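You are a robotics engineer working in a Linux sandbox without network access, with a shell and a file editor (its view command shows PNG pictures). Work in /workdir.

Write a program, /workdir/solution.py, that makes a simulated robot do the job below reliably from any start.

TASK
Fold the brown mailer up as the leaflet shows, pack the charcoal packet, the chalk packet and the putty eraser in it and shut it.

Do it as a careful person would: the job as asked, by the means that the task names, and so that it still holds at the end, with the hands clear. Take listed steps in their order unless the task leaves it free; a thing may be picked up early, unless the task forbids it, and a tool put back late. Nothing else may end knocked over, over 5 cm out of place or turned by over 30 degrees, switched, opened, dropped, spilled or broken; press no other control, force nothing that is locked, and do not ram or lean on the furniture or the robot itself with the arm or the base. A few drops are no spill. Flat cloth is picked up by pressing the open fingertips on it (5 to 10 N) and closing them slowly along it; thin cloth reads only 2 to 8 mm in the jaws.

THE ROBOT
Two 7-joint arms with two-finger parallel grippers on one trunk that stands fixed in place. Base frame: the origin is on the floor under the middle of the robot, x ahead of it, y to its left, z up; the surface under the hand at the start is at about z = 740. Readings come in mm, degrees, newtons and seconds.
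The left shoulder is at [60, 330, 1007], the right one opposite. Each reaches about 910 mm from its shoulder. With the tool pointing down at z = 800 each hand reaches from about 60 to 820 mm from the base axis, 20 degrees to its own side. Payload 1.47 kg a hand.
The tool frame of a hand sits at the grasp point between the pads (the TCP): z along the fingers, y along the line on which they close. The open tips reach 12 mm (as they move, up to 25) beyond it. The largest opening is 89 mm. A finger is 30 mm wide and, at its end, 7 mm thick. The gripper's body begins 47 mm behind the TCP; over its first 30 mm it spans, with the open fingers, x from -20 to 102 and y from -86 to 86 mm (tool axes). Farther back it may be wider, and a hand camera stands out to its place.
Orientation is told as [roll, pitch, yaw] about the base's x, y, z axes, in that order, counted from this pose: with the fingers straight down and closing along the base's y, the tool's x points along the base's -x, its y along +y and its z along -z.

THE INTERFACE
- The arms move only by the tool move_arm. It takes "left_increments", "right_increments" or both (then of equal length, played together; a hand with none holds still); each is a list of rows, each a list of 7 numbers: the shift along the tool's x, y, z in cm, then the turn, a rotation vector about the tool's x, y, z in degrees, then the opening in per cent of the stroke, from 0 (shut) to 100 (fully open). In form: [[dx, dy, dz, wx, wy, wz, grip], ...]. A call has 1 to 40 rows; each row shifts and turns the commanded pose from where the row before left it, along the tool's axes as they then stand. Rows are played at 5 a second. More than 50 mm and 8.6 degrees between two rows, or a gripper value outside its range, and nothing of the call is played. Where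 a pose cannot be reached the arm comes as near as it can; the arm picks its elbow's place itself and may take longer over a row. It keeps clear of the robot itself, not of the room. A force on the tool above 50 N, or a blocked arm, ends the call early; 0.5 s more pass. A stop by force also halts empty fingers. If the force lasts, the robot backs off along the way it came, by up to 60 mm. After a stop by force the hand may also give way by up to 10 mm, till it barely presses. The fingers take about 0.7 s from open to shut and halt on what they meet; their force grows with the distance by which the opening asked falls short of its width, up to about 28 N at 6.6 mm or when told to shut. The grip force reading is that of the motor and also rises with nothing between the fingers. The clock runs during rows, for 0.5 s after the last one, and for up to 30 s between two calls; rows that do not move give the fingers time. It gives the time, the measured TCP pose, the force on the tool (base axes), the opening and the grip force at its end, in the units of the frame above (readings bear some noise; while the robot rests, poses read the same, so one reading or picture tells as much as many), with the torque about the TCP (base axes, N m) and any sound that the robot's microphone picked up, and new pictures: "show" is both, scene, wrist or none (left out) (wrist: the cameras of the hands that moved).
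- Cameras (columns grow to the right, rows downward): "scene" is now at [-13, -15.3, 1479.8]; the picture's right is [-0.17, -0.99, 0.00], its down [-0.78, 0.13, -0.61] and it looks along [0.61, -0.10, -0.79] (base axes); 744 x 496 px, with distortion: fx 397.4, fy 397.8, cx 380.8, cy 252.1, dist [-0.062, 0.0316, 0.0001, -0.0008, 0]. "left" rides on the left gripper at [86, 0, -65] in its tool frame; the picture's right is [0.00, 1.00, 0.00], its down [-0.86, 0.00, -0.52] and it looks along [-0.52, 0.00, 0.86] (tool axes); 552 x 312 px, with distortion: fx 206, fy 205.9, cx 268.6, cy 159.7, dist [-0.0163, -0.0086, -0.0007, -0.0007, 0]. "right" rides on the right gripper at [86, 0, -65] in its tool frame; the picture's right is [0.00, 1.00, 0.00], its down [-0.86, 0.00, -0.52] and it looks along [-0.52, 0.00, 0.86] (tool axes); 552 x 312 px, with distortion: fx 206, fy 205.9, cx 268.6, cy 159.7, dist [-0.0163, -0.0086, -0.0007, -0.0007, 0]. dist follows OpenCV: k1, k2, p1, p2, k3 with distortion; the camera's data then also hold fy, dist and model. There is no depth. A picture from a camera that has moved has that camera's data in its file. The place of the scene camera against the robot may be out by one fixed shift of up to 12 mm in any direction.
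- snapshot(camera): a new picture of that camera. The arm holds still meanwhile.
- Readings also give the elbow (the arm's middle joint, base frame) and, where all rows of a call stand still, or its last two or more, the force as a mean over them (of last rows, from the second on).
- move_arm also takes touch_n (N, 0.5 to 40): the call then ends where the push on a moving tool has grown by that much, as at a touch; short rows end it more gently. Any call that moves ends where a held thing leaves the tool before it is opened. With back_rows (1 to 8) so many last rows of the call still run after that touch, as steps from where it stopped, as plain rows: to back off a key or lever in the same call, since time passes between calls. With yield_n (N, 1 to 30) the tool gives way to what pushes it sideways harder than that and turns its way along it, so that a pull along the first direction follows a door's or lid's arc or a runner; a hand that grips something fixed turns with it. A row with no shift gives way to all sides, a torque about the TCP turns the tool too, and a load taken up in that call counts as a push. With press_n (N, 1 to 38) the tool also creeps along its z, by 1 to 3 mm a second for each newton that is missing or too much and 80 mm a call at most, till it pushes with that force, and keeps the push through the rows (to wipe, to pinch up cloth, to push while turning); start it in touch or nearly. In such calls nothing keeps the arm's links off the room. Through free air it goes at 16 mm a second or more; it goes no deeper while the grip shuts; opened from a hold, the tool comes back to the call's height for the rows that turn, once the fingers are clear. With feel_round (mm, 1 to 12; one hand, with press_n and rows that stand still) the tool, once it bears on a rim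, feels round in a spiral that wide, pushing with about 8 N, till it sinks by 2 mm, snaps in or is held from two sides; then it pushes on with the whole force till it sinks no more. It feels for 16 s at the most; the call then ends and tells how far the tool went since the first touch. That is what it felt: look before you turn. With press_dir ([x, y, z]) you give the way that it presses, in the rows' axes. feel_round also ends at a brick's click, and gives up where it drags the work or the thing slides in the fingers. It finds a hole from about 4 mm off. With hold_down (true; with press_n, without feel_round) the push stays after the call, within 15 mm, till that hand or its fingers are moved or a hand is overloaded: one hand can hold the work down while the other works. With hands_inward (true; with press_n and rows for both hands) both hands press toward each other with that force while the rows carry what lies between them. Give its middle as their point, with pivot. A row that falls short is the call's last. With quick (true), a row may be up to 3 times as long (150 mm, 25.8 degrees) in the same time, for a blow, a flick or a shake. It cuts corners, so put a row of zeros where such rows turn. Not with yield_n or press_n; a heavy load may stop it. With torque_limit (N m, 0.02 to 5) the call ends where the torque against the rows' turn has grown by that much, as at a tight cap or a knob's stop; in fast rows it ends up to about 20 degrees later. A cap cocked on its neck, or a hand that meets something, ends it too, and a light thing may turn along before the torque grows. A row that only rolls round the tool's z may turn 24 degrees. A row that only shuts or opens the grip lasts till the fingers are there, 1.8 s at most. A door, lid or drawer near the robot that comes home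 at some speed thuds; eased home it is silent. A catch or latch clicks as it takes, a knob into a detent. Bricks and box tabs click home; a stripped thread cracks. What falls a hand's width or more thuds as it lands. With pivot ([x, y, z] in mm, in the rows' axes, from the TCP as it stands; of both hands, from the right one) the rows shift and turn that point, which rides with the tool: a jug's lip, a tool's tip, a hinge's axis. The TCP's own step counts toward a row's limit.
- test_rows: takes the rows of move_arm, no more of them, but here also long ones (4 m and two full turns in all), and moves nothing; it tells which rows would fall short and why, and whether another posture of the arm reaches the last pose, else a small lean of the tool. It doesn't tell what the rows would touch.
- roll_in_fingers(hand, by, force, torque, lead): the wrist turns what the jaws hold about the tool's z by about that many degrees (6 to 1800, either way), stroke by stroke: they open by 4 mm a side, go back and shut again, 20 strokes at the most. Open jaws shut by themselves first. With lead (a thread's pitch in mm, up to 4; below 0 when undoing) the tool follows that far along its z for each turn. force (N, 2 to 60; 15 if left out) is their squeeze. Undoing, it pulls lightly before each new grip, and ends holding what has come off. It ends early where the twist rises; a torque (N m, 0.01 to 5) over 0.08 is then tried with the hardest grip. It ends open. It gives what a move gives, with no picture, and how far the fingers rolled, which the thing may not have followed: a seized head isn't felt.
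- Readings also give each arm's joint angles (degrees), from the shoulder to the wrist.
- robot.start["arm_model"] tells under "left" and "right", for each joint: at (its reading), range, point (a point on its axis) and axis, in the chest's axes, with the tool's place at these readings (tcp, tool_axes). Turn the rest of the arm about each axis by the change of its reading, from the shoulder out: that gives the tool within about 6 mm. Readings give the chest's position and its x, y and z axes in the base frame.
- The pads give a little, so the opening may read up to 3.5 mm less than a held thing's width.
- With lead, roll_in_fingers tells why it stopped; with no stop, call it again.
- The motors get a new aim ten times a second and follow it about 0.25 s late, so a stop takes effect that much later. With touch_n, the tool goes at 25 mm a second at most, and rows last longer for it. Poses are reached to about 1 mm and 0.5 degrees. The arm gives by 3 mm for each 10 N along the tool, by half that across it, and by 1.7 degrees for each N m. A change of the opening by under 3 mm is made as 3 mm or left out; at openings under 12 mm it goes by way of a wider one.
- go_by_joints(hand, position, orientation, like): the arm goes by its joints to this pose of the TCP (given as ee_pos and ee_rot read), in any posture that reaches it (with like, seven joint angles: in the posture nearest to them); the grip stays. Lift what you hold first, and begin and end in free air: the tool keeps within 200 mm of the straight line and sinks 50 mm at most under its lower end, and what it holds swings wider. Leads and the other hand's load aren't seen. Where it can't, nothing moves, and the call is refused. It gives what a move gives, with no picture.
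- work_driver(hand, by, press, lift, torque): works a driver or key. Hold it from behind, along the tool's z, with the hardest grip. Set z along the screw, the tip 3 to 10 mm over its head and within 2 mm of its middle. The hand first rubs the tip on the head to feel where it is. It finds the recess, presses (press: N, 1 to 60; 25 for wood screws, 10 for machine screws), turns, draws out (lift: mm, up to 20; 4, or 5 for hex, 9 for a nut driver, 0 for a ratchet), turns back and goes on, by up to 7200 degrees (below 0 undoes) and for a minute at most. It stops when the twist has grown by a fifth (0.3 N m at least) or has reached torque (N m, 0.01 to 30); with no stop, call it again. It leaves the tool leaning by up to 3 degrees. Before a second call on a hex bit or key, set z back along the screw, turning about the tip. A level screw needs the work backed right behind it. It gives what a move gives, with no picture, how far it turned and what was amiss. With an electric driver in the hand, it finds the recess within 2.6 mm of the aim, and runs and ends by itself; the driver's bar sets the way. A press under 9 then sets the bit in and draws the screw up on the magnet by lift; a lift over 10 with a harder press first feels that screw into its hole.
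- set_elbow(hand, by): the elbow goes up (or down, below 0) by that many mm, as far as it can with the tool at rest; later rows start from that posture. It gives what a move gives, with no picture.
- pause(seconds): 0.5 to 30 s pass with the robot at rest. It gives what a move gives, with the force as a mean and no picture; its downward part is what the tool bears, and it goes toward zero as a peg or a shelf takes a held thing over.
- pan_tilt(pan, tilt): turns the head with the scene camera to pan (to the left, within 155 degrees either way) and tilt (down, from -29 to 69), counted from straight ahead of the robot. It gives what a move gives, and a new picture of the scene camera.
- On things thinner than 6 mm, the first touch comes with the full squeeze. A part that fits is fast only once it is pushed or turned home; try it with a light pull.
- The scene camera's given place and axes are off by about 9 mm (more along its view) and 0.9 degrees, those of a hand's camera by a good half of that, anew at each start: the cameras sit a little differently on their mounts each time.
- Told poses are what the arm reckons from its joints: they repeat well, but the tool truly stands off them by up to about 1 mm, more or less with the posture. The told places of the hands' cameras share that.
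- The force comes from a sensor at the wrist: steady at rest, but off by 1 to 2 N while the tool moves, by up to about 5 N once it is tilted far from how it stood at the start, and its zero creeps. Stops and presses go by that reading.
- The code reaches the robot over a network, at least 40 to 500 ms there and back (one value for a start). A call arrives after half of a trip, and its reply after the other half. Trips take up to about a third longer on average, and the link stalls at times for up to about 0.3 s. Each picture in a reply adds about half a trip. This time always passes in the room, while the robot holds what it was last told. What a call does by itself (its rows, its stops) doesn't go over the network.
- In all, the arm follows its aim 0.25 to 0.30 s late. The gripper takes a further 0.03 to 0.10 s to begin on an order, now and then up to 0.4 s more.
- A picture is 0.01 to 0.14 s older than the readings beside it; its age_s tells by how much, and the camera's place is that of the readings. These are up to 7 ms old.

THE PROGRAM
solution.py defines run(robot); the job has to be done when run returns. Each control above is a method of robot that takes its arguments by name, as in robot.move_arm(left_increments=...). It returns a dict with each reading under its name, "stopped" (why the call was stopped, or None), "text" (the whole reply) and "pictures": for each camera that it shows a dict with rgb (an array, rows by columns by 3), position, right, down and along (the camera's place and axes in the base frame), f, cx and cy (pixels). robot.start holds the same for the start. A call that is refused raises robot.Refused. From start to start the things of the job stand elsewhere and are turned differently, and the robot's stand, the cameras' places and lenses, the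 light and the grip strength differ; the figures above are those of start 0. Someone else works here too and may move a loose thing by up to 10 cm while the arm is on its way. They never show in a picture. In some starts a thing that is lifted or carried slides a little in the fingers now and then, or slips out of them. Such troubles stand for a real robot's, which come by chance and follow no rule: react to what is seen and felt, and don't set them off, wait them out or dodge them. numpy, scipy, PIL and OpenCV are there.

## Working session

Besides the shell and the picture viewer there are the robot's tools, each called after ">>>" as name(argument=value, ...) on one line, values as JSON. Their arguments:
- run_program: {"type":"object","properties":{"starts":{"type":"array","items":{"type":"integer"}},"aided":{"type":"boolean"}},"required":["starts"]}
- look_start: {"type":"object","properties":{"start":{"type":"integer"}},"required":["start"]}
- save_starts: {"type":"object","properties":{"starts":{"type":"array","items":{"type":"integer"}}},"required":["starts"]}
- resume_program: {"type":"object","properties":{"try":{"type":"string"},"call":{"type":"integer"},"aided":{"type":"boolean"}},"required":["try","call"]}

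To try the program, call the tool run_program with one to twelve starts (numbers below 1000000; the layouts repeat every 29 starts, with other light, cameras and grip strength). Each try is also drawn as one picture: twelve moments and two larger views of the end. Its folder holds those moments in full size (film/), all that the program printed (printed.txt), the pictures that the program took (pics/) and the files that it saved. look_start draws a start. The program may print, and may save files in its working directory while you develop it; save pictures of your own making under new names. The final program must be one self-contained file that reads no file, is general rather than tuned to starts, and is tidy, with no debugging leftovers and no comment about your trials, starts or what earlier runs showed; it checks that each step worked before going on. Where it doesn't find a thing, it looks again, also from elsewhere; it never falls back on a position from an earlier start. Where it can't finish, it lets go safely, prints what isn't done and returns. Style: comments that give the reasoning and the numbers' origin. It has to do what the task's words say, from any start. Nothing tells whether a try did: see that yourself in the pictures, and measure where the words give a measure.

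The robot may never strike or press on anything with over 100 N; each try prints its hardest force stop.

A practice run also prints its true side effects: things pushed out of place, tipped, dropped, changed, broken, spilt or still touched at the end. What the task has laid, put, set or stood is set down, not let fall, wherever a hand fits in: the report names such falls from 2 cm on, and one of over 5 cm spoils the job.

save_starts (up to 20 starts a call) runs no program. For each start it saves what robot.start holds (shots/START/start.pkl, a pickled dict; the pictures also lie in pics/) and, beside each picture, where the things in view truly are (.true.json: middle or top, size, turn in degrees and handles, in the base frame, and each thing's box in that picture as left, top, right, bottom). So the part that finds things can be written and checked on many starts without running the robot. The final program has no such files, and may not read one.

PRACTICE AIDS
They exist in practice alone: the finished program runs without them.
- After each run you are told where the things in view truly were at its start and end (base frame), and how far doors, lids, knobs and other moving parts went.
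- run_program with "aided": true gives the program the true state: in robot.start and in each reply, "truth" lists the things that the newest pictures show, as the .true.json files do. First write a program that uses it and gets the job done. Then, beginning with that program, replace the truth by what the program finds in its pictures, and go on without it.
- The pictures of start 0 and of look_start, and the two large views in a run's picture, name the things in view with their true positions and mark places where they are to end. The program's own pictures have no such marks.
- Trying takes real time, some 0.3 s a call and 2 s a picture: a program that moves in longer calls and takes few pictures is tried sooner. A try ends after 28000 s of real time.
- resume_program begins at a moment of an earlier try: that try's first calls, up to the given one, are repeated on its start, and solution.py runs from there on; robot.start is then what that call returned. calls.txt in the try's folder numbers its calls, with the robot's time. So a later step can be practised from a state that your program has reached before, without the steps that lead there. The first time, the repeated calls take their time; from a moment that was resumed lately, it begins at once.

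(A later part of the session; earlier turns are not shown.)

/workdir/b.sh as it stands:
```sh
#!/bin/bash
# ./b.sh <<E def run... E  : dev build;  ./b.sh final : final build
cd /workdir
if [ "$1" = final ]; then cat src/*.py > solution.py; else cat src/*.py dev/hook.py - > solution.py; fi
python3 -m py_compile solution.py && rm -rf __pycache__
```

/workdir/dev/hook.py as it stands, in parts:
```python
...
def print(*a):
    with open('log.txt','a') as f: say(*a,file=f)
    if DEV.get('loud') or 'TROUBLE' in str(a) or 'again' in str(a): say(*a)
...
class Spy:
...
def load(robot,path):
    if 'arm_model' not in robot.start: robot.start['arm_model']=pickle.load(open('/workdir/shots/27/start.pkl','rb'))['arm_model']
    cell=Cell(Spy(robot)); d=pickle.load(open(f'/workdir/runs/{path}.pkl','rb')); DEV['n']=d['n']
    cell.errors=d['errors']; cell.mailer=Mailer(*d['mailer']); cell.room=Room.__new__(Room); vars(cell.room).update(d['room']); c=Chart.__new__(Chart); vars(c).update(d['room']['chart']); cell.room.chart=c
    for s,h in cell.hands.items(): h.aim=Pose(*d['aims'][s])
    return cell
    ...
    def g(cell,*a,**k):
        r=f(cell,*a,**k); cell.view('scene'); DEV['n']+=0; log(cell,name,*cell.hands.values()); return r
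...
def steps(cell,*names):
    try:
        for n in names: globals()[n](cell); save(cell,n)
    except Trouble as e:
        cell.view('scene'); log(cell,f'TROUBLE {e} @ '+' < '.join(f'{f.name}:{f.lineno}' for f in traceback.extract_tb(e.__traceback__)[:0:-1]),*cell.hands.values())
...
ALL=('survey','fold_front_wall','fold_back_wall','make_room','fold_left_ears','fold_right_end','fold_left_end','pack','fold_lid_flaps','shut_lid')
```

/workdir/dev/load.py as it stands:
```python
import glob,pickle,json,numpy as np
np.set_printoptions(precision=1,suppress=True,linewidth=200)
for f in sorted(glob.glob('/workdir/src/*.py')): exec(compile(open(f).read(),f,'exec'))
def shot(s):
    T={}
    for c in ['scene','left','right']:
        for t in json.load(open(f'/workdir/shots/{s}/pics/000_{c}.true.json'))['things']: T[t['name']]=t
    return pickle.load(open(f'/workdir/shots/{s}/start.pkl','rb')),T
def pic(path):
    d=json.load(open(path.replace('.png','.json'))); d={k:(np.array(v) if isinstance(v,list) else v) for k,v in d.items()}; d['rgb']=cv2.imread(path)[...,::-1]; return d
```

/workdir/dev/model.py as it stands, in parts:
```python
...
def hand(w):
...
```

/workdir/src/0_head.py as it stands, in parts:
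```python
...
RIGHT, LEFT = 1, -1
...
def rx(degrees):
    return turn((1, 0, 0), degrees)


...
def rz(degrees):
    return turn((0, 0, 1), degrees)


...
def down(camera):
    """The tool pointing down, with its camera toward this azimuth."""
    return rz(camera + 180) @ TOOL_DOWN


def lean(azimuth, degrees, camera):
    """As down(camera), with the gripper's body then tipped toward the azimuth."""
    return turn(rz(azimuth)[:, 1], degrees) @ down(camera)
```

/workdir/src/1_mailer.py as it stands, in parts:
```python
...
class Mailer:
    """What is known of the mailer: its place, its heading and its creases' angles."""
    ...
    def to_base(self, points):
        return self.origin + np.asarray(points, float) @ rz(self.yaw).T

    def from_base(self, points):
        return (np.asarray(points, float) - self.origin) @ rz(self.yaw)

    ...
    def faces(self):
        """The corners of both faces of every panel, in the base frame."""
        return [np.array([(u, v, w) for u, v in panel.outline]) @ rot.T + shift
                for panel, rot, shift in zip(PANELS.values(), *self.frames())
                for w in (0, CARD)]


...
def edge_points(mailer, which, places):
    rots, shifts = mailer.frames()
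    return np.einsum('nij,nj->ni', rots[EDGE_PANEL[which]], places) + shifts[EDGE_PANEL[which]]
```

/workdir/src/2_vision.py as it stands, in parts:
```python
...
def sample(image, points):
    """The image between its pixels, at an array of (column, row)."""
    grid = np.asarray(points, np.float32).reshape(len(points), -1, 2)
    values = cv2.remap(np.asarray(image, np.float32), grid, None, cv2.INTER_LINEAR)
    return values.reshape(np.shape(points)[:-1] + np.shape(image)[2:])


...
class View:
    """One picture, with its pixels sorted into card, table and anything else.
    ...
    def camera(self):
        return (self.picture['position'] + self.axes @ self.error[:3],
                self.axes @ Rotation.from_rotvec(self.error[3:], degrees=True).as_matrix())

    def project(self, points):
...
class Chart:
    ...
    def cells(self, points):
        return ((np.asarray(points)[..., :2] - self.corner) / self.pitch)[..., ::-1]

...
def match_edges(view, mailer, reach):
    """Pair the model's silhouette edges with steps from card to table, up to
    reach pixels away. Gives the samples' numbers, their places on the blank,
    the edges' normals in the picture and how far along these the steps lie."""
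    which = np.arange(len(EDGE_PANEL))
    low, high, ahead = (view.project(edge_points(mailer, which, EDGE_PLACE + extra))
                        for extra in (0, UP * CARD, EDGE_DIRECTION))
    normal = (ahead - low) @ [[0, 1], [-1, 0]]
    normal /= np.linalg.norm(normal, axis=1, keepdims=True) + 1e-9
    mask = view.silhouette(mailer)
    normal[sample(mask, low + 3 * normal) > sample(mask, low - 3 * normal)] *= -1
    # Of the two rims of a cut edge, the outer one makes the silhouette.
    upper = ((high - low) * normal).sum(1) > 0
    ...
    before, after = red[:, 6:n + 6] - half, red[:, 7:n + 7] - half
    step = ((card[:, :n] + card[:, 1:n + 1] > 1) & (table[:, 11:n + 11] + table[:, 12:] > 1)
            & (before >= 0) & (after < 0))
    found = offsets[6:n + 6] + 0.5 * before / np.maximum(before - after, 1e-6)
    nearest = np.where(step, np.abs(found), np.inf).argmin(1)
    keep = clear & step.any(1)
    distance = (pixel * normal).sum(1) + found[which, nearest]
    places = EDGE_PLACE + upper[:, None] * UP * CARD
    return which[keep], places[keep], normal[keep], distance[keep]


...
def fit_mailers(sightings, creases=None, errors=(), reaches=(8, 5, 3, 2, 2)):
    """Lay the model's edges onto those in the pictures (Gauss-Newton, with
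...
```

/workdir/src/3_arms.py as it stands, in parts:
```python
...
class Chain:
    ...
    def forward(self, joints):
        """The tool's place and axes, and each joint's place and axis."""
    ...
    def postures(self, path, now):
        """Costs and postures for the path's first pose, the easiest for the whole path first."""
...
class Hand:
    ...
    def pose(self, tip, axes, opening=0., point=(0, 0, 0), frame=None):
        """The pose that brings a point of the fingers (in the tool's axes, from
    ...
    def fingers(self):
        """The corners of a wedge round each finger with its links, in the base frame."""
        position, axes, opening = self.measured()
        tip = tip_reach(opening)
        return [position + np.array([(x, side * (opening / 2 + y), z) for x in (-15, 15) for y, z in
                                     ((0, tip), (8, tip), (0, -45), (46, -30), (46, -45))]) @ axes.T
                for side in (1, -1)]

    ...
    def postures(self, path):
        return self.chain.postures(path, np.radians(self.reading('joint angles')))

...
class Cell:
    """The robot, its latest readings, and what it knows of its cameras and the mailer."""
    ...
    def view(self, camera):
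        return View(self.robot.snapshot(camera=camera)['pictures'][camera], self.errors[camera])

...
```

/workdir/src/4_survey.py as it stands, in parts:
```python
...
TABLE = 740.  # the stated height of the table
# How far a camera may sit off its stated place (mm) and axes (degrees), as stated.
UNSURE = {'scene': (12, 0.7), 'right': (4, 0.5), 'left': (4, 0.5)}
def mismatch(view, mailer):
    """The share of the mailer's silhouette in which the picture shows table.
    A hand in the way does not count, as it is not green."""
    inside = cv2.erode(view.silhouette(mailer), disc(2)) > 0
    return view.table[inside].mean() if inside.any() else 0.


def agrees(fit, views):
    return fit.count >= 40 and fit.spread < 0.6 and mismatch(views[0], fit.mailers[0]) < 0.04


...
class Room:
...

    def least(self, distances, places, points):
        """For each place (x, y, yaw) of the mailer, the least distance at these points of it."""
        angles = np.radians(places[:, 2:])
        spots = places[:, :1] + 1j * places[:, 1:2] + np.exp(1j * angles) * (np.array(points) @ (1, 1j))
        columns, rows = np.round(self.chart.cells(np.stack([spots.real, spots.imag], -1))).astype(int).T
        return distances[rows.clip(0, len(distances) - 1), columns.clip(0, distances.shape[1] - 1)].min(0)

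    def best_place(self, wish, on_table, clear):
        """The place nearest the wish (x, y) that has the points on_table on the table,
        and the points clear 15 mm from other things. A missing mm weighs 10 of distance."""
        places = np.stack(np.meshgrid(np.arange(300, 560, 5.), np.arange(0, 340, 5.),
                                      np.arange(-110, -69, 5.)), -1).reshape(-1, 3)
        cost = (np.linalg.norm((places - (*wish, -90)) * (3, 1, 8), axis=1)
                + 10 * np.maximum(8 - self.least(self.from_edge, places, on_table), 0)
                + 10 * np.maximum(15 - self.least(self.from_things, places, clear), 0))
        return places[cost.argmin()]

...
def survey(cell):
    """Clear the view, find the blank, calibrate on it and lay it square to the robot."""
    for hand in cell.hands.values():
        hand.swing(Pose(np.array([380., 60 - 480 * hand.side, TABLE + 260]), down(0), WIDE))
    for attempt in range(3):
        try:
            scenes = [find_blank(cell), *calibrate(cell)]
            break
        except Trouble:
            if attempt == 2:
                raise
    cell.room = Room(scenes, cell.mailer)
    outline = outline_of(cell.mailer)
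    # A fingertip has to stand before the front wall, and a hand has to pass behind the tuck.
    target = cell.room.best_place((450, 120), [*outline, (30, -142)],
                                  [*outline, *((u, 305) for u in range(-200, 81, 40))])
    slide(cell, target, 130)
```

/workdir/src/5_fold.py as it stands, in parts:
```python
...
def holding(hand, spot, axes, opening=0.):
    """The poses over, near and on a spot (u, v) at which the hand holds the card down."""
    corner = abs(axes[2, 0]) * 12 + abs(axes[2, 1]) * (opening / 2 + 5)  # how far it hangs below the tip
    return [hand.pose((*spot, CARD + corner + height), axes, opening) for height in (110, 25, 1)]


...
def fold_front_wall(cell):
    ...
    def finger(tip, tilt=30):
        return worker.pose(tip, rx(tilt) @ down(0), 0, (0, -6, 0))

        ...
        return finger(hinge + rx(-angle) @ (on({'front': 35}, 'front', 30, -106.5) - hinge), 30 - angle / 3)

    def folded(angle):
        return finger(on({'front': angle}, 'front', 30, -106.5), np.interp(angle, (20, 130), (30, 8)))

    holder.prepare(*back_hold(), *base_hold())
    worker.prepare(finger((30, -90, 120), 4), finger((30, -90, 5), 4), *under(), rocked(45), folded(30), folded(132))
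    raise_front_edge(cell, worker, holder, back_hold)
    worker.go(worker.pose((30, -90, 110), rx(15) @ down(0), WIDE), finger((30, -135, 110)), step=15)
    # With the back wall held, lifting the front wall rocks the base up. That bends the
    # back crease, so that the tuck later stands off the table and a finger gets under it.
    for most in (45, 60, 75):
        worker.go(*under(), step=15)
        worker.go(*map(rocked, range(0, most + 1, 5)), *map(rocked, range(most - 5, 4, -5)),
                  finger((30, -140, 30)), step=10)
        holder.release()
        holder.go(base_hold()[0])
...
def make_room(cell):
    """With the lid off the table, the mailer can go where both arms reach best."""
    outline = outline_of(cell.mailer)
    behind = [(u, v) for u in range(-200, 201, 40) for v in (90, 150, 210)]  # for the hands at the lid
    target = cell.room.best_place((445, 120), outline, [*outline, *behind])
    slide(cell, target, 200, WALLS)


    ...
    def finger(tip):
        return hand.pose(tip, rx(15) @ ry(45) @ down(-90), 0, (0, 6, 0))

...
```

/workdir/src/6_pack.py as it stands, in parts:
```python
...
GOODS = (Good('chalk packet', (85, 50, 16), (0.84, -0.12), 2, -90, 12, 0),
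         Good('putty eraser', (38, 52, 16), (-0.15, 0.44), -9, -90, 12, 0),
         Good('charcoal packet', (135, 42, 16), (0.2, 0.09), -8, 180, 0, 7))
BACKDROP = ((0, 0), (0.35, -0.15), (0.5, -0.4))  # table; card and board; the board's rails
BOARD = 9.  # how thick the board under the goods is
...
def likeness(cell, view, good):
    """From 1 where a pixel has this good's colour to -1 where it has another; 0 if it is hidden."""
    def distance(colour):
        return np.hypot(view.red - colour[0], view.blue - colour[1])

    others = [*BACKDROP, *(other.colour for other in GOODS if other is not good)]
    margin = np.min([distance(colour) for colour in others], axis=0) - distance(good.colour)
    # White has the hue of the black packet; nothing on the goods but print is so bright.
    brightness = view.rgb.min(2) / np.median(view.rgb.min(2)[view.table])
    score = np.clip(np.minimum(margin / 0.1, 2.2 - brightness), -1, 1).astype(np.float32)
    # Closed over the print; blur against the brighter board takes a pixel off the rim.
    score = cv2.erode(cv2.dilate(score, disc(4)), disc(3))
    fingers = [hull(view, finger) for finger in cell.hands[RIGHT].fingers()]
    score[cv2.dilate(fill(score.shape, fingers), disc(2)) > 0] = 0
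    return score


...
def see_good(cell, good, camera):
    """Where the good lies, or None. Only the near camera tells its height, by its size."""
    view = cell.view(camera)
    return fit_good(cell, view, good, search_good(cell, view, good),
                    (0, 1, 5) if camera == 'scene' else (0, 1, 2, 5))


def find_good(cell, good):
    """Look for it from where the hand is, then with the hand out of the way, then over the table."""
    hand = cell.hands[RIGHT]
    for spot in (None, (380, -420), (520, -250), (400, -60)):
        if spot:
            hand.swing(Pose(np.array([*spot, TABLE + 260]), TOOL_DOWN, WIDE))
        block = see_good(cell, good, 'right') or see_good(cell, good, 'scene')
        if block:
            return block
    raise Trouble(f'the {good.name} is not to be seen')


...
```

```bash
cd /workdir; tail -8 runs/074_start6/log.txt | cut -c1-260; echo; grep -v 'fit ' runs/074_start10/log.txt | tail -22 | cut -c1-220; echo; tail -8 runs/074_start20/log.txt | cut -c1-220; echo; grep -h 'gauge\|==' runs/074_start0/log.txt | cut -c1-200
```

```text
[29] look n235 s0.22  |  d[-0.1 -0.5] -0.0
[36] look n255 s0.25  |  d[-0.2 -0.5] -0.1
[43] look n273 s0.24  |  d[-0.3 -0.8] -0.1
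== survey done at call 47 t=87s real=127s
[56] look n260 s0.27  |  d[-0.9 -0.5] -0.2
[67] look n178 s0.42  | F18 d[-0.7  0.8] -0.2
   >69 move right hand out of reach, approached as far as the arm can: row 1 (row 1: the arm would meet the other arm; short by 9.0 mm and 0.0 degrees)
[70] TROUBLE a pose was out of reach @ move:656 < go:540 < fold_front_wall:943 r[  29.9 -138.1  102.7]F[-0.9  0.3 -0.6] l[-25.9  81.   11.7]F[ 1.   3.4 30.9] F18 d[-0.7  0.8] -0.2

== fold_right_end done at call 236 t=481s real=930s
[242] look n434 s0.32  | F90 Ro90 Rt86 Ri94 Rbe89 Rfe90 d[-0.3  2.4] -0.1
[253] look n256 s0.57 F~86 | B88 F90 Ro90 Rt87 Ri94 Rbe90 Rfe90 Lo16 Lt8 Li7 d[-0.6 -0.1] -0.1
   >257 move heard: click
== fold_left_end done at call 264 t=534s real=1031s
[282] look n351 s0.41  | B89 F89 Ro90 Rt86 Ri93 Lo90 Lt86 Li94 Lfe90 d[-0.5  2.7] -0.4
[309] look n363 s0.41  | B89 F89 Ro90 Rt86 Ri93 Rbe90 Lo90 Lt86 Li94 d[-0.2  2.6] -0.4
   >322 test right hand would fall short: row 1, 2, 3 (row 1: the arm is stretched; short by 74.0 mm and 0.0 degrees; another posture of the arm reaches the last pose)
   >324 test right hand would fall short: row 1, 2, 3 (row 1: the arm is stretched; short by 74.0 mm and 0.0 degrees; another posture of the arm reaches the last pose)
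   >326 test right hand would fall short: row 1, 2, 3 (row 1: the arm is stretched; short by 74.0 mm and 0.0 degrees; another posture of the arm reaches the last pose)
   >328 test right hand would fall short: row 1, 2, 3 (row 1: the arm is stretched; short by 73.0 mm and 0.0 degrees; another posture of the arm reaches the last pose)
   >330 test right hand would fall short: row 1, 2, 3 (row 1: the arm is stretched; short by 74.0 mm and 0.0 degrees; another posture of the arm reaches the last pose)
the right arm finds no posture for its next stroke; trying again
[352] look n317 s0.36  | B89 F89 Ro90 Rt86 Ri93 Rbe90 Lo90 Lt86 Li94 d[-0.4  2.9] -0.2
== pack done at call 361 t=681s real=1218s
[368] look n367 s0.38  | B89 F89 L-2 Ro90 Rt86 Ri93 Rbe90 Lt86 d[-0.4  2.3] -0.3
[379] held r[ 90.2 -16.3  56.6]F[-3.1  0.9  0.5] l[ 54.8  19.6 144.6]F[-3.  -1.1 -0.1] B89 F89 L3 T131 Ro90 Rt86 Ri94 Rbe90 Lo90 Lt86 Li94 Lw-7 d[-0.1  2.6] -0.4
[386] gauge T=80 | B90 F89 L2 T78 Ro90 Rt86 Ri94 Rbe90 Lo90 Lt86 Li94 d[0.7 1.6] 0.1
[393] held r[ 91.4 -16.5  55.8]F[ 0.6  1.1 -0.2] l[ 54.2  34.5 103.3]F[ 1.  -1.1  0.5] F90 L-2 T78 Ro90 Rt86 Ri94 Rbe90 Rfe90 Lo90 Lt86 Li94 Lw159 d[1.3 2.9] -0.7
[399] gauge Lw=94 | B89 F90 T78 Ro90 Rt86 Ri94 Rbe90 Rfe90 Lt86 Li94 Lw95 d[0.6 1.7] -0.0
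[415] LOOK FAILED B89 F90 T78 Ro90 Rt86 Ri94 Lo90 Lt86 Li94 Lfe90 Lw95 d[0.7 1.8] -0.1
[416] TROUBLE the mailer is not where or as it should be @ look:690 < look:1592 < pinch_side_wall:1148 < fold_lid_flaps:1474 r[249.3 -45.3 190. ]F[ 0.4 -0.2 -0.3] l[ 89.5 -76.4 185.9]F[ 0.2 -0.1  0. ] B89 F90 T78 Ro90 Rt

[196] look n251 s0.47  | B79 F83 Lbe88 Lfe87 d[-0.5 -0.9] 0.2
[202] look n293 s0.34  | B86 F90 Lbe89 Lfe89 d[-1.2 -1. ] 0.1
[208] look n258 s0.43  | B86 F90 Lbe90 Lfe90 d[-1.5 -1.2] 0.4
[212] held r[67.1 20.1 31. ]F[ 0.8 -0.3 -0.1] l[92.2  4.   9.8]F[1.1 0.6 0.9] B86 F90 Rbe139 Lbe90 Lfe90 d[-1.7  0. ] 1.1
[220] look n286 s0.48  | B86 F90 Lbe90 Lfe90 d[-1.3 -1.3] 0.4
[224] held r[ 72.5 -22.3  46.3]F[0.7 0.8 0.3] l[92.   3.8  9.6]F[ 0.6 -0.5  0.3] B86 F90 Rbe82 Rfe140 Lbe91 Lfe91 d[-2.  -3.4] -1.1
[240] LOOK FAILED B87 F90 Ro16 Rt8 Ri7 Lbe90 Lfe90 d[-1.2 -1.8] 0.1
[241] TROUBLE the mailer is not where or as it should be @ look:690 < look:1592 < fold_side_wall:1105 < fold_right_end:1162 r[227.3   0.5  42.6]F[ 0.6  0.3 -0.9] l[92.1  3.6  9.6]F[ 0.3 -0.2  0.6] B87 F90 Ro16 Rt8 Ri7 Lb

== survey done at call 47 t=81s real=121s
== fold_front_wall done at call 92 t=186s real=302s
== fold_back_wall done at call 116 t=253s real=433s
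== make_room done at call 136 t=279s real=477s
== fold_left_ears done at call 173 t=348s real=616s
== fold_right_end done at call 237 t=474s real=939s
== fold_left_end done at call 265 t=538s real=1062s
== pack done at call 360 t=676s real=1249s
[385] gauge T=84 | B89 F89 T80 Ro90 Rt87 Ri94 Rfe90 Lo90 Lt87 Li92 d[-0.4 -0.8] 0.0
[398] gauge Lw=94 | B89 F90 T79 Ro90 Rt87 Ri94 Rbe90 Rfe90 Lo90 Lt87 Li92 Lw96 d[-0.5 -0. ] 0.0
[423] gauge Rw=94 | B89 F90 T78 Ro90 Rt86 Ri93 Rw93 Lo90 Lt87 Li93 Lbe90 Lw96 d[-0.5  0.3] 0.2
== fold_lid_flaps done at call 426 t=824s real=1581s
[448] gauge L=90 | B91 F89 L91 T88 Ro90 Rt86 Rw93 Lo90 Lt87 Li93 Lw96 d[-0.5  1. ] -0.6
== shut_lid done at call 448 t=864s real=1650s
```

```bash
cd /workdir && cat >> dev/load.py <<'E'
import os
def state(run,tag):
    d=pickle.load(open(f'/workdir/runs/{run}/state_{tag}.pkl','rb')); return d['errors'],Mailer(*d['mailer'])
def pics(run): return sorted((f for f in os.listdir(f'/workdir/runs/{run}/pics') if f.endswith('.png')),key=lambda f:int(f.split('_')[0]))
def vw(run,f,errors): return View(pic(f'/workdir/runs/{run}/pics/{f}'),errors[f.split('_')[1][:-4]])
def overlay(view,m,size=(552,368),zoom=True):
    im=np.ascontiguousarray(view.picture['rgb'][...,::-1]); k=3; im=cv2.resize(im,None,fx=k,fy=k,interpolation=cv2.INTER_CUBIC)
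    for f in m.faces()[::2]: cv2.polylines(im,[np.round((view.project(f)+.5)*k).astype(np.int32)],True,(0,255,255),1,cv2.LINE_AA)
    if zoom and im.shape[1]>2000:
        c=view.project([m.to_base((0,0,70))])[0]*k; im=cv2.getRectSubPix(im,(900,600),(float(c[0]),float(c[1])))
    return cv2.resize(im,size,interpolation=cv2.INTER_AREA)
E
python3 - <<'E'
exec(open('dev/load.py').read())
rows=[]
for run,tag,upd in (('074_start10','pack',{'tuck':80,('wing',-1):94}),('074_start20','fold_left_ears',{'back':86,'front':90,('back ear',1):82,('front ear',1):82,('outer',1):17,('top',1):9,('inner',1):8})):
    e,m=state(run,tag); m.angles.update(upd); fs=pics(run)[-4:-1]; V=[vw(run,f,e) for f in fs]
    fit=fit_mailers([(m,V)],{'front':2,'back':2,('outer',1):5,('inner',1):5} if '20' in run else None); print(fs,fit.count,fit.spread,[mismatch(v,fit.mailers[0]) for v in V],fit.mailers[0].angles)
    rows.append(np.hstack([overlay(v,fit.mailers[0],(500,320)) for v in V]))
cv2.imwrite('v.png',np.vstack(rows))
E
```

```text
['444_scene.png', '445_right.png', '446_left.png'] 418 0.7106163533119486 [np.float64(0.0), np.float64(0.0), np.float64(0.0019973097460563322)] {'front': 90, 'back': 89, ('back ear', -1): 90, ('front ear', -1): 90, ('back ear', 1): 90, ('front ear', 1): 90, ('outer', 1): 90, ('top', 1): 85, ('inner', 1): 95, ('outer', -1): 90, ('top', -1): 85, ('inner', -1): 95, 'tuck': 80, ('wing', -1): 94}
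['264_scene.png', '265_right.png', '266_left.png'] 243 0.6337178648581497 [np.float64(0.0), np.float64(0.0028016048699501936), np.float64(0.000282872094667861)] {'front': np.float64(88.00086934758633), 'back': np.float64(87.3443161218022), ('back ear', -1): 82, ('front ear', -1): 82, ('back ear', 1): 82, ('front ear', 1): 82, ('outer', 1): np.float64(18.188674470111298), ('top', 1): 9, ('inner', 1): np.float64(7.060383732142522)}
```

View /workdir/v.png

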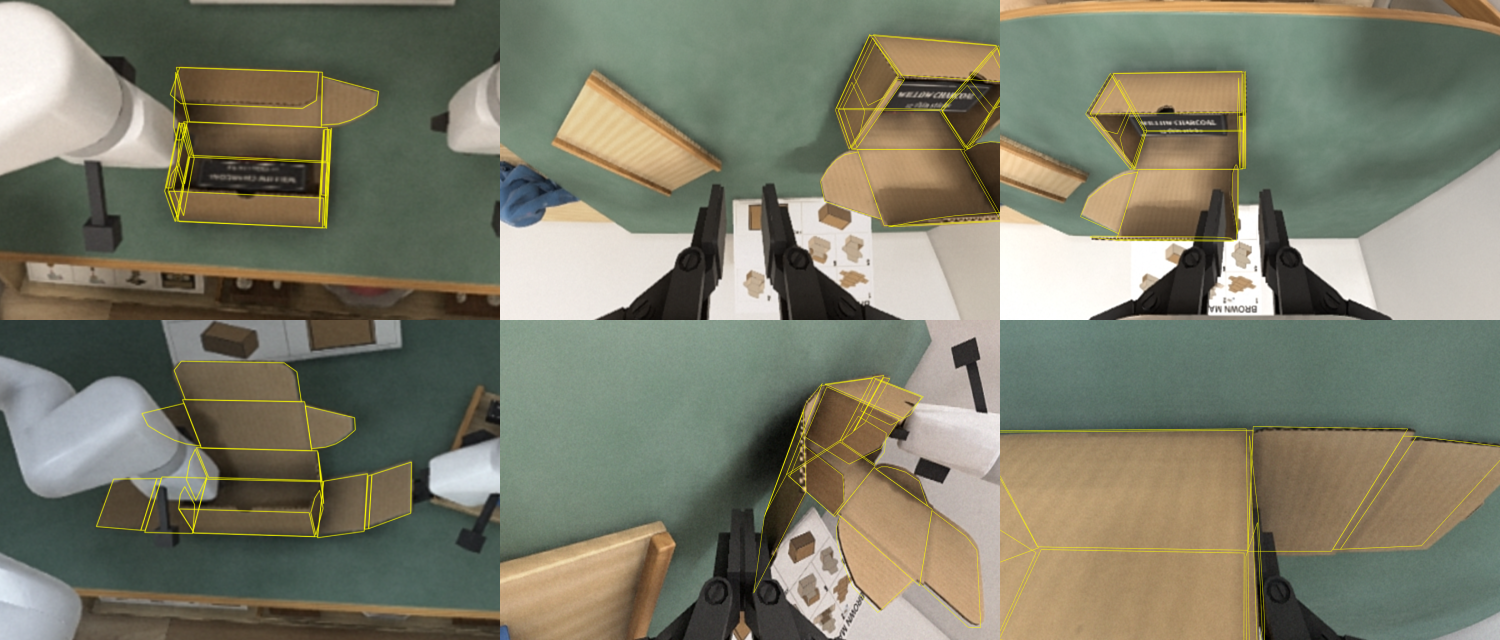

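```bash
cd /workdir && grep 'fit ' runs/074_start10/log.txt | cut -c1-120 | sed -n 13,22p; echo; grep 'fit \|again' runs/074_start0/log.txt | cut -c1-120 | sed -n 13,28p; echo; grep look runs/074_start10/log.txt | cut -c1-120 | head -24
```

```text
[319] fit charc (0, 1, 2, 5) err[133.7 197.7   7.1] -34.6 pitch0.0/0 [213.9 352.3  24.1]
[335] fit charc (0, 1, 2, 5) err[ 3.8 -0.6 -2.2] 0.3 pitch0.0/0 [408.5 216.9  14.8]
[340] fit charc (0, 1, 2, 5) err[ 0.9 -0.1  7. ] 0.2 pitch0.0/0 [407.9 214.1  24. ]
[342] fit charc (0, 1, 2, 5) err[-0.2  0.4  4.7] 0.9 pitch0.0/0 [407.3 213.   21.7]
[344] fit charc (0, 1, 2, 5) err[-0.1  0.8  2.9] 0.4 pitch0.0/0 [407.  213.1  19.9]
[354] fit charc (0, 1, 2, 4) err[ -7.2 229.6  57.8] -0.6 pitch-0.3/7 [ -0.9 -38.5 102.8]
[359] fit charc (0, 1, 5) err[ 23.1 228.   -2. ] -0.5 pitch0.0/7 [ 1.3 -8.3 43. ]

[320] fit charc (0, 1, 2, 5) err[ 5.4 -5.4 -2.8] 0.8 pitch0.0/0 [477.7 197.1  14.2]
[325] fit charc (0, 1, 2, 5) err[0.6 0.2 4. ] 0.6 pitch0.0/0 [472.4 192.1  21. ]
[327] fit charc (0, 1, 2, 5) err[ 0.3 -0.5  2. ] 0.5 pitch0.0/0 [473.1 191.7  19. ]
[329] fit charc (0, 1, 2, 5) err[-53.1  -0.3  -1. ] -0.8 pitch0.0/0 [475.4 138.4  16. ]
the charcoal packet has moved; trying again
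[334] fit charc (0, 1, 2, 5) err[-67.8   6.3   8.6] -2.0 pitch0.0/0 [469.5 123.5  25.6]
[339] fit charc (0, 1, 2, 5) err[-60.9   2.8   5.1] -0.5 pitch0.0/0 [472.7 130.5  22.1]
[341] fit charc (0, 1, 2, 5) err[-60.7   1.4   1.2] -0.4 pitch0.0/0 [474.1 130.7  18.2]
[343] fit charc (0, 1, 2, 5) err[-60.8   0.6   2.7] -0.4 pitch0.0/0 [474.9 130.7  19.7]
[353] fit charc (0, 1, 2, 4) err[ 12.6 229.1  58.3] -0.8 pitch-0.5/7 [  0.6 -35.1 103.3]
[358] fit charc (0, 1, 5) err[ 39.4 226.7  -2. ] -0.6 pitch0.0/7 [ 1.6 -8.2 43. ]

[29] look n225 s0.38  |  d[1.4 0.3] -0.3
[36] look n276 s0.29  |  d[0.8 1.4] -0.2
[43] look n270 s0.31  |  d[0.6 1.1] -0.2
[56] look n326 s0.44  |  d[1.1 1.1] -0.2
[66] look n219 s0.38  | F18 d[1.7 0.8] -0.1
[79] look n221 s0.33  | B15 F19 d[1.5 1.4] -0.1
[87] look n349 s0.34 F~75 | B14 F78 d[0.9 1.7] -0.3
[102] look n410 s0.31  | B15 F78 d[1.1 1.1] -0.2
[112] look n338 s0.44  | B80 F78 d[0.8 1.4] -0.1
[124] look n257 s0.32 F~80 B~80 |  d[0.5 1.5] -0.4
[131] look n259 s0.37 F~79 B~79 |  d[0.3 1.7] -0.4
[141] look n298 s0.30  | B78 F78 d[0.4 1.7] -0.2
[151] look n251 s0.27  | B78 F78 d[1.  2.5] -0.1
[163] look n256 s0.30  | B69 F78 Lbe80 d[2.3 2.2] 0.0
[179] look n364 s0.40  | B69 F69 Lbe80 Lfe81 d[1.2 2.2] -0.1
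[187] look n312 s0.42  | B80 F82 Lbe88 Lfe88 d[-0.   0.7] 0.1
[193] look n316 s0.39  | B86 F89 Lbe89 Lfe90 d[-0.4  0.8] 0.1
[199] look n280 s0.46  | B87 F90 Lbe90 Lfe90 d[-0.6  0.5] 0.2
[211] look n332 s0.45  | B87 F90 Lbe90 Lfe90 d[-0.4  0.6] 0.1
[225] look n335 s0.46  | B87 F90 Ro18 Rt8 Ri7 Lbe90 Lfe90 d[0.6 0.5] -0.2
[242] look n434 s0.32  | F90 Ro90 Rt86 Ri94 Rbe89 Rfe90 d[-0.3  2.4] -0.1
[253] look n256 s0.57 F~86 | B88 F90 Ro90 Rt87 Ri94 Rbe90 Rfe90 Lo16 Lt8 Li7 d[-0.6 -0.1] -0.1
[282] look n351 s0.41  | B89 F89 Ro90 Rt86 Ri93 Lo90 Lt86 Li94 Lfe90 d[-0.5  2.7] -0.4
[309] look n363 s0.41  | B89 F89 Ro90 Rt86 Ri93 Rbe90 Lo90 Lt86 Li94 d[-0.2  2.6] -0.4
```

```bash
cd /workdir && python3 - <<'E'
exec(open('dev/load.py').read())
run='074_start10'; e,m=state(run,'pack'); P=pics(run); print(P[-40:-18])
E
grep -n snapshot runs/074_start10/calls.txt | awk -F: '$1>300 && $1<340' | tr '\n' ' '
```

```text
['320_right.png', '326_right.png', '328_right.png', '330_right.png', '336_scene.png', '337_right.png', '338_left.png', '340_right.png', '345_right.png', '348_right.png', '365_right.png', '370_right.png', '372_right.png', '374_right.png', '380_scene.png', '381_right.png', '382_left.png', '384_right.png', '389_right.png', '396_scene.png', '397_right.png', '398_left.png']
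301:301 589.6 s snapshot 307:307 601.2 s snapshot 308:308 601.6 s snapshot 309:309 601.8 s snapshot 311:311 605.8 s snapshot 316:316 615.8 s snapshot 319:319 621.1 s snapshot 335:335 637.4 s snapshot 
```

```bash
cd /workdir && python3 - <<'E'
exec(open('dev/load.py').read())
run='074_start10'; e,m=state(run,'pack')
cv2.imwrite('v.png',np.hstack([cv2.imread(f'runs/{run}/pics/{f}') for f in ('348_right.png','365_right.png')]))
E
```

```text
(no output)
```

View /workdir/v.png

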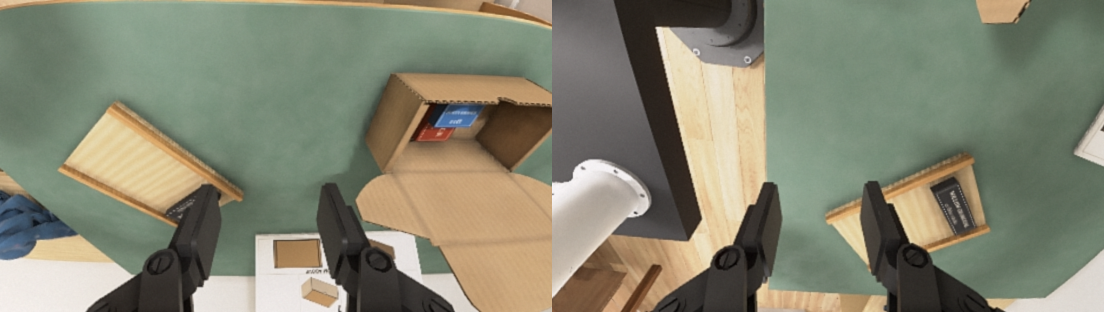

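```bash
cd /workdir && python3 - <<'E'
exec(open('dev/load.py').read())
st,T=shot(6)
class Rb: start=st
cell=Cell(Rb); cell.mailer=Mailer((409,251,740),-87); r=cell.hands[RIGHT]; l=cell.hands[LEFT]
for tip in ((30,-138,103),(30,-130,8)):
    p=r.pose(tip,rx(30)@down(0),0,(0,-6,0)); c,j=r.postures([p])[0]; P=r.chain.forward(np.radians(j))[2]; print(j,'\n',P, np.linalg.norm(P-l.chain.points[1],axis=1), cell.mailer.from_base(P[4:]))
p=holding(l,(-26,80),lean(15,40,180))[2]; c,j=l.postures([p])[0]; print(j,l.chain.forward(np.radians(j))[2])
E
```

```text
[  27.6   44.2   66.   104.8  -75.3   74.9 -151.2] 
 [[  60.2 -330.2 1006.8]
 [  60.2 -330.2 1006.8]
 [ 241.3 -235.5 1216.9]
 [ 232.6 -185.9 1202. ]
 [ 167.3  141.5 1093.2]
 [ 167.3  141.5 1093.2]
 [ 180.5  208.9  991. ]] [660.  660.  629.8 577.8 233.3 233.3 171.5] [[  96.7 -247.1  353.2]
 [  96.7 -247.1  353.2]
 [  30.1 -230.4  251. ]]
[  32.4   52.7   56.8  104.6  -84.3   69.5 -144.8] 
 [[  60.2 -330.2 1006.8]
 [  60.2 -330.2 1006.8]
 [ 257.  -205.1 1184.3]
 [ 248.  -158.6 1161.4]
 [ 181.4  146.9 1001.7]
 [ 181.4  146.9 1001.7]
 [ 188.5  209.4  895.8]] [660.  660.  597.  545.8 219.6 219.6 208.2] [[  92.  -232.8  261.7]
 [  92.  -232.8  261.7]
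 [  30.  -222.3  155.8]]
[-67.8  51.9  63.9 127.3 -12.2  42.  -85.6] [[  60.   329.8 1006.8]
 [  60.   329.8 1006.8]
 [ 146.9  543.4 1187.5]
 [ 195.9  538.8 1169.4]
 [ 451.2  404.7  969. ]
 [ 451.2  404.7  969. ]
 [ 513.4  338.6  885.6]]
```

```bash
cd /workdir && python3 - <<'E'
p='src/2_vision.py'; s=open(p).read()
s=s.replace('''    the edges' normals in the picture and how far along these the steps lie."""''','''    the edges' normals in the picture and how far along these the steps lie.
    Close to a camera, where the model's own faults look large, the last two are scaled down."""''')
s=s.replace('''    return which[keep], places[keep], normal[keep], distance[keep]''','''    scale = np.minimum(np.linalg.norm(edge_points(mailer, which, places) - view.camera()[0], axis=1) / 280, 1)
    return which[keep], places[keep], (normal * scale[:, None])[keep], (distance * scale)[keep]''')
open(p,'w').write(s)

p='src/4_survey.py'; s=open(p).read()
s=s.replace("fit.spread < 0.6 and mismatch","fit.spread < 0.8 and mismatch")
s=s.replace('''    def least(self, distances, places, points):
        """For each place (x, y, yaw) of the mailer, the least distance at these points of it."""
        angles = np.radians(places[:, 2:])
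        spots = places[:, :1] + 1j * places[:, 1:2] + np.exp(1j * angles) * (np.array(points) @ (1, 1j))
        columns, rows = np.round(self.chart.cells(np.stack([spots.real, spots.imag], -1))).astype(int).T
''','''    @staticmethod
    def spots(places, points):
        """For each place (x, y, yaw) of the mailer, where these points (u, v) of it lie."""
        angles = np.radians(places[:, 2:])
        spots = places[:, :1] + 1j * places[:, 1:2] + np.exp(1j * angles) * (np.array(points) @ (1, 1j))
        return np.stack([spots.real, spots.imag], -1)

    def least(self, distances, places, points):
        columns, rows = np.round(self.chart.cells(self.spots(places, points))).astype(int).T
''')
s=s.replace('''    def best_place(self, wish, on_table, clear):
        """The place nearest the wish (x, y) that has the points on_table on the table,
        and the points clear 15 mm from other things. A missing mm weighs 10 of distance."""''','''    def best_place(self, wish, on_table, clear, wrists):
        """The place nearest the wish (x, y) that has the points on_table on the table, the
        points clear 15 mm from other things, and the wrists 195 mm from the left shoulder,
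        which the arms keep away from. A missing mm weighs 10 of distance."""''')
s=s.replace('''                + 10 * np.maximum(15 - self.least(self.from_things, places, clear), 0))''','''                + 10 * np.maximum(15 - self.least(self.from_things, places, clear), 0)
                + 10 * np.maximum(195 - np.linalg.norm(self.spots(places, wrists) - SHOULDER, axis=2).min(1), 0))''')
s=s.replace('''[*outline, *((u, 305) for u in range(-200, 81, 40))])''','''[*outline, *((u, 305) for u in range(-200, 81, 40))], [(30, -225)])''')
s=s.replace("# How far a camera may sit","SHOULDER = (60, 330)  # the left one, as stated\n# How far a camera may sit")
open(p,'w').write(s)

p='src/5_fold.py'; s=open(p).read()
s=s.replace("[*outline, *behind])","[*outline, *behind], [(-90, -140)])")
s=s.replace("finger((30, -135, 110)), step=15)","finger((30, -135, 110), 15), step=15)")
open(p,'w').write(s)

p='src/6_pack.py'; s=open(p).read()
s=s.replace('''    # White has the hue of the black packet; nothing on the goods but print is so bright.
    brightness = view.rgb.min(2) / np.median(view.rgb.min(2)[view.table])
    score = np.clip(np.minimum(margin / 0.1, 2.2 - brightness), -1, 1).astype(np.float32)
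''','''    score = np.clip(margin / 0.1, -1, 1).astype(np.float32)
    if good is CHARCOAL:  # white has the same hue; the packet is darker than the table
        green = view.rgb[..., 1]
        score = np.minimum(score, np.clip(5 - 5 * green / np.median(green[view.table]), -1, 1))
''')
s=s.replace("BACKDROP =","CHARCOAL = GOODS[2]\nBACKDROP =")
s=s.replace("for finger in cell.hands[RIGHT].fingers()]","for hand in cell.hands.values() for finger in hand.fingers()]")
s=s.replace("see_good(cell, good, 'right') or see_good(cell, good, 'scene')","see_good(cell, good, 'scene') or see_good(cell, good, 'right')")
open(p,'w').write(s)
E
python3 - <<'E'
exec(open('/workdir/dev/load.py').read())
for s in range(29):
    st,T=shot(s); out=[]
    for cam in ('scene','right'):
        v=View(st['pictures'][cam],np.zeros(6)); g=v.rgb[...,1]; m=np.median(g[v.table]); t=T['charcoal packet']
        px=v.project(np.array(t['centre'])+[0,0,8]+np.array([(x,y,0) for x in range(-50,51,10) for y in (-8,-4,0,4,8)])@rz(t['yaw']).T)
        val=sample(g,px[None])[0]; out.append(f'{np.percentile(val,30)/m:.2f}')
    print(s,out,end='; ')
E
```

```text
0 ['0.42', '0.51']; 1 ['0.53', '0.50']; 2 ['0.63', '0.52']; 3 ['0.50', '0.48']; 4 ['0.59', '0.65']; 5 ['0.51', '0.51']; 6 ['0.51', '0.50']; 7 ['0.48', '0.48']; 8 ['0.46', '0.51']; 9 ['0.49', '0.00']; 10 ['0.52', '0.59']; 11 ['0.41', '0.00']; 12 ['0.47', '0.46']; 13 ['0.54', '0.44']; 14 ['0.57', '0.54']; 15 ['0.56', '0.48']; 16 ['0.32', '0.48']; 17 ['0.50', '0.49']; 18 ['0.50', '0.56']; 19 ['0.47', '0.48']; 20 ['0.52', '0.43']; 21 ['0.45', '0.43']; 22 ['0.53', '0.57']; 23 ['0.57', '0.57']; 24 ['0.60', '0.54']; 25 ['0.50', '0.44']; 26 ['0.53', '0.52']; 27 ['0.54', '0.50']; 28 ['0.49', '0.44']; 
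```

```bash
cd /workdir && sed -i 's|np.clip(5 - 5 \* green / np.median(green\[view.table\]), -1, 1)|np.clip((1.15 - green / np.median(green[view.table])) / 0.2, -1, 1)|' src/6_pack.py && ./b.sh <<'E'
def run(robot):
    steps(Cell(Spy(robot)),*ALL)
E
```

```text
(no output)
```

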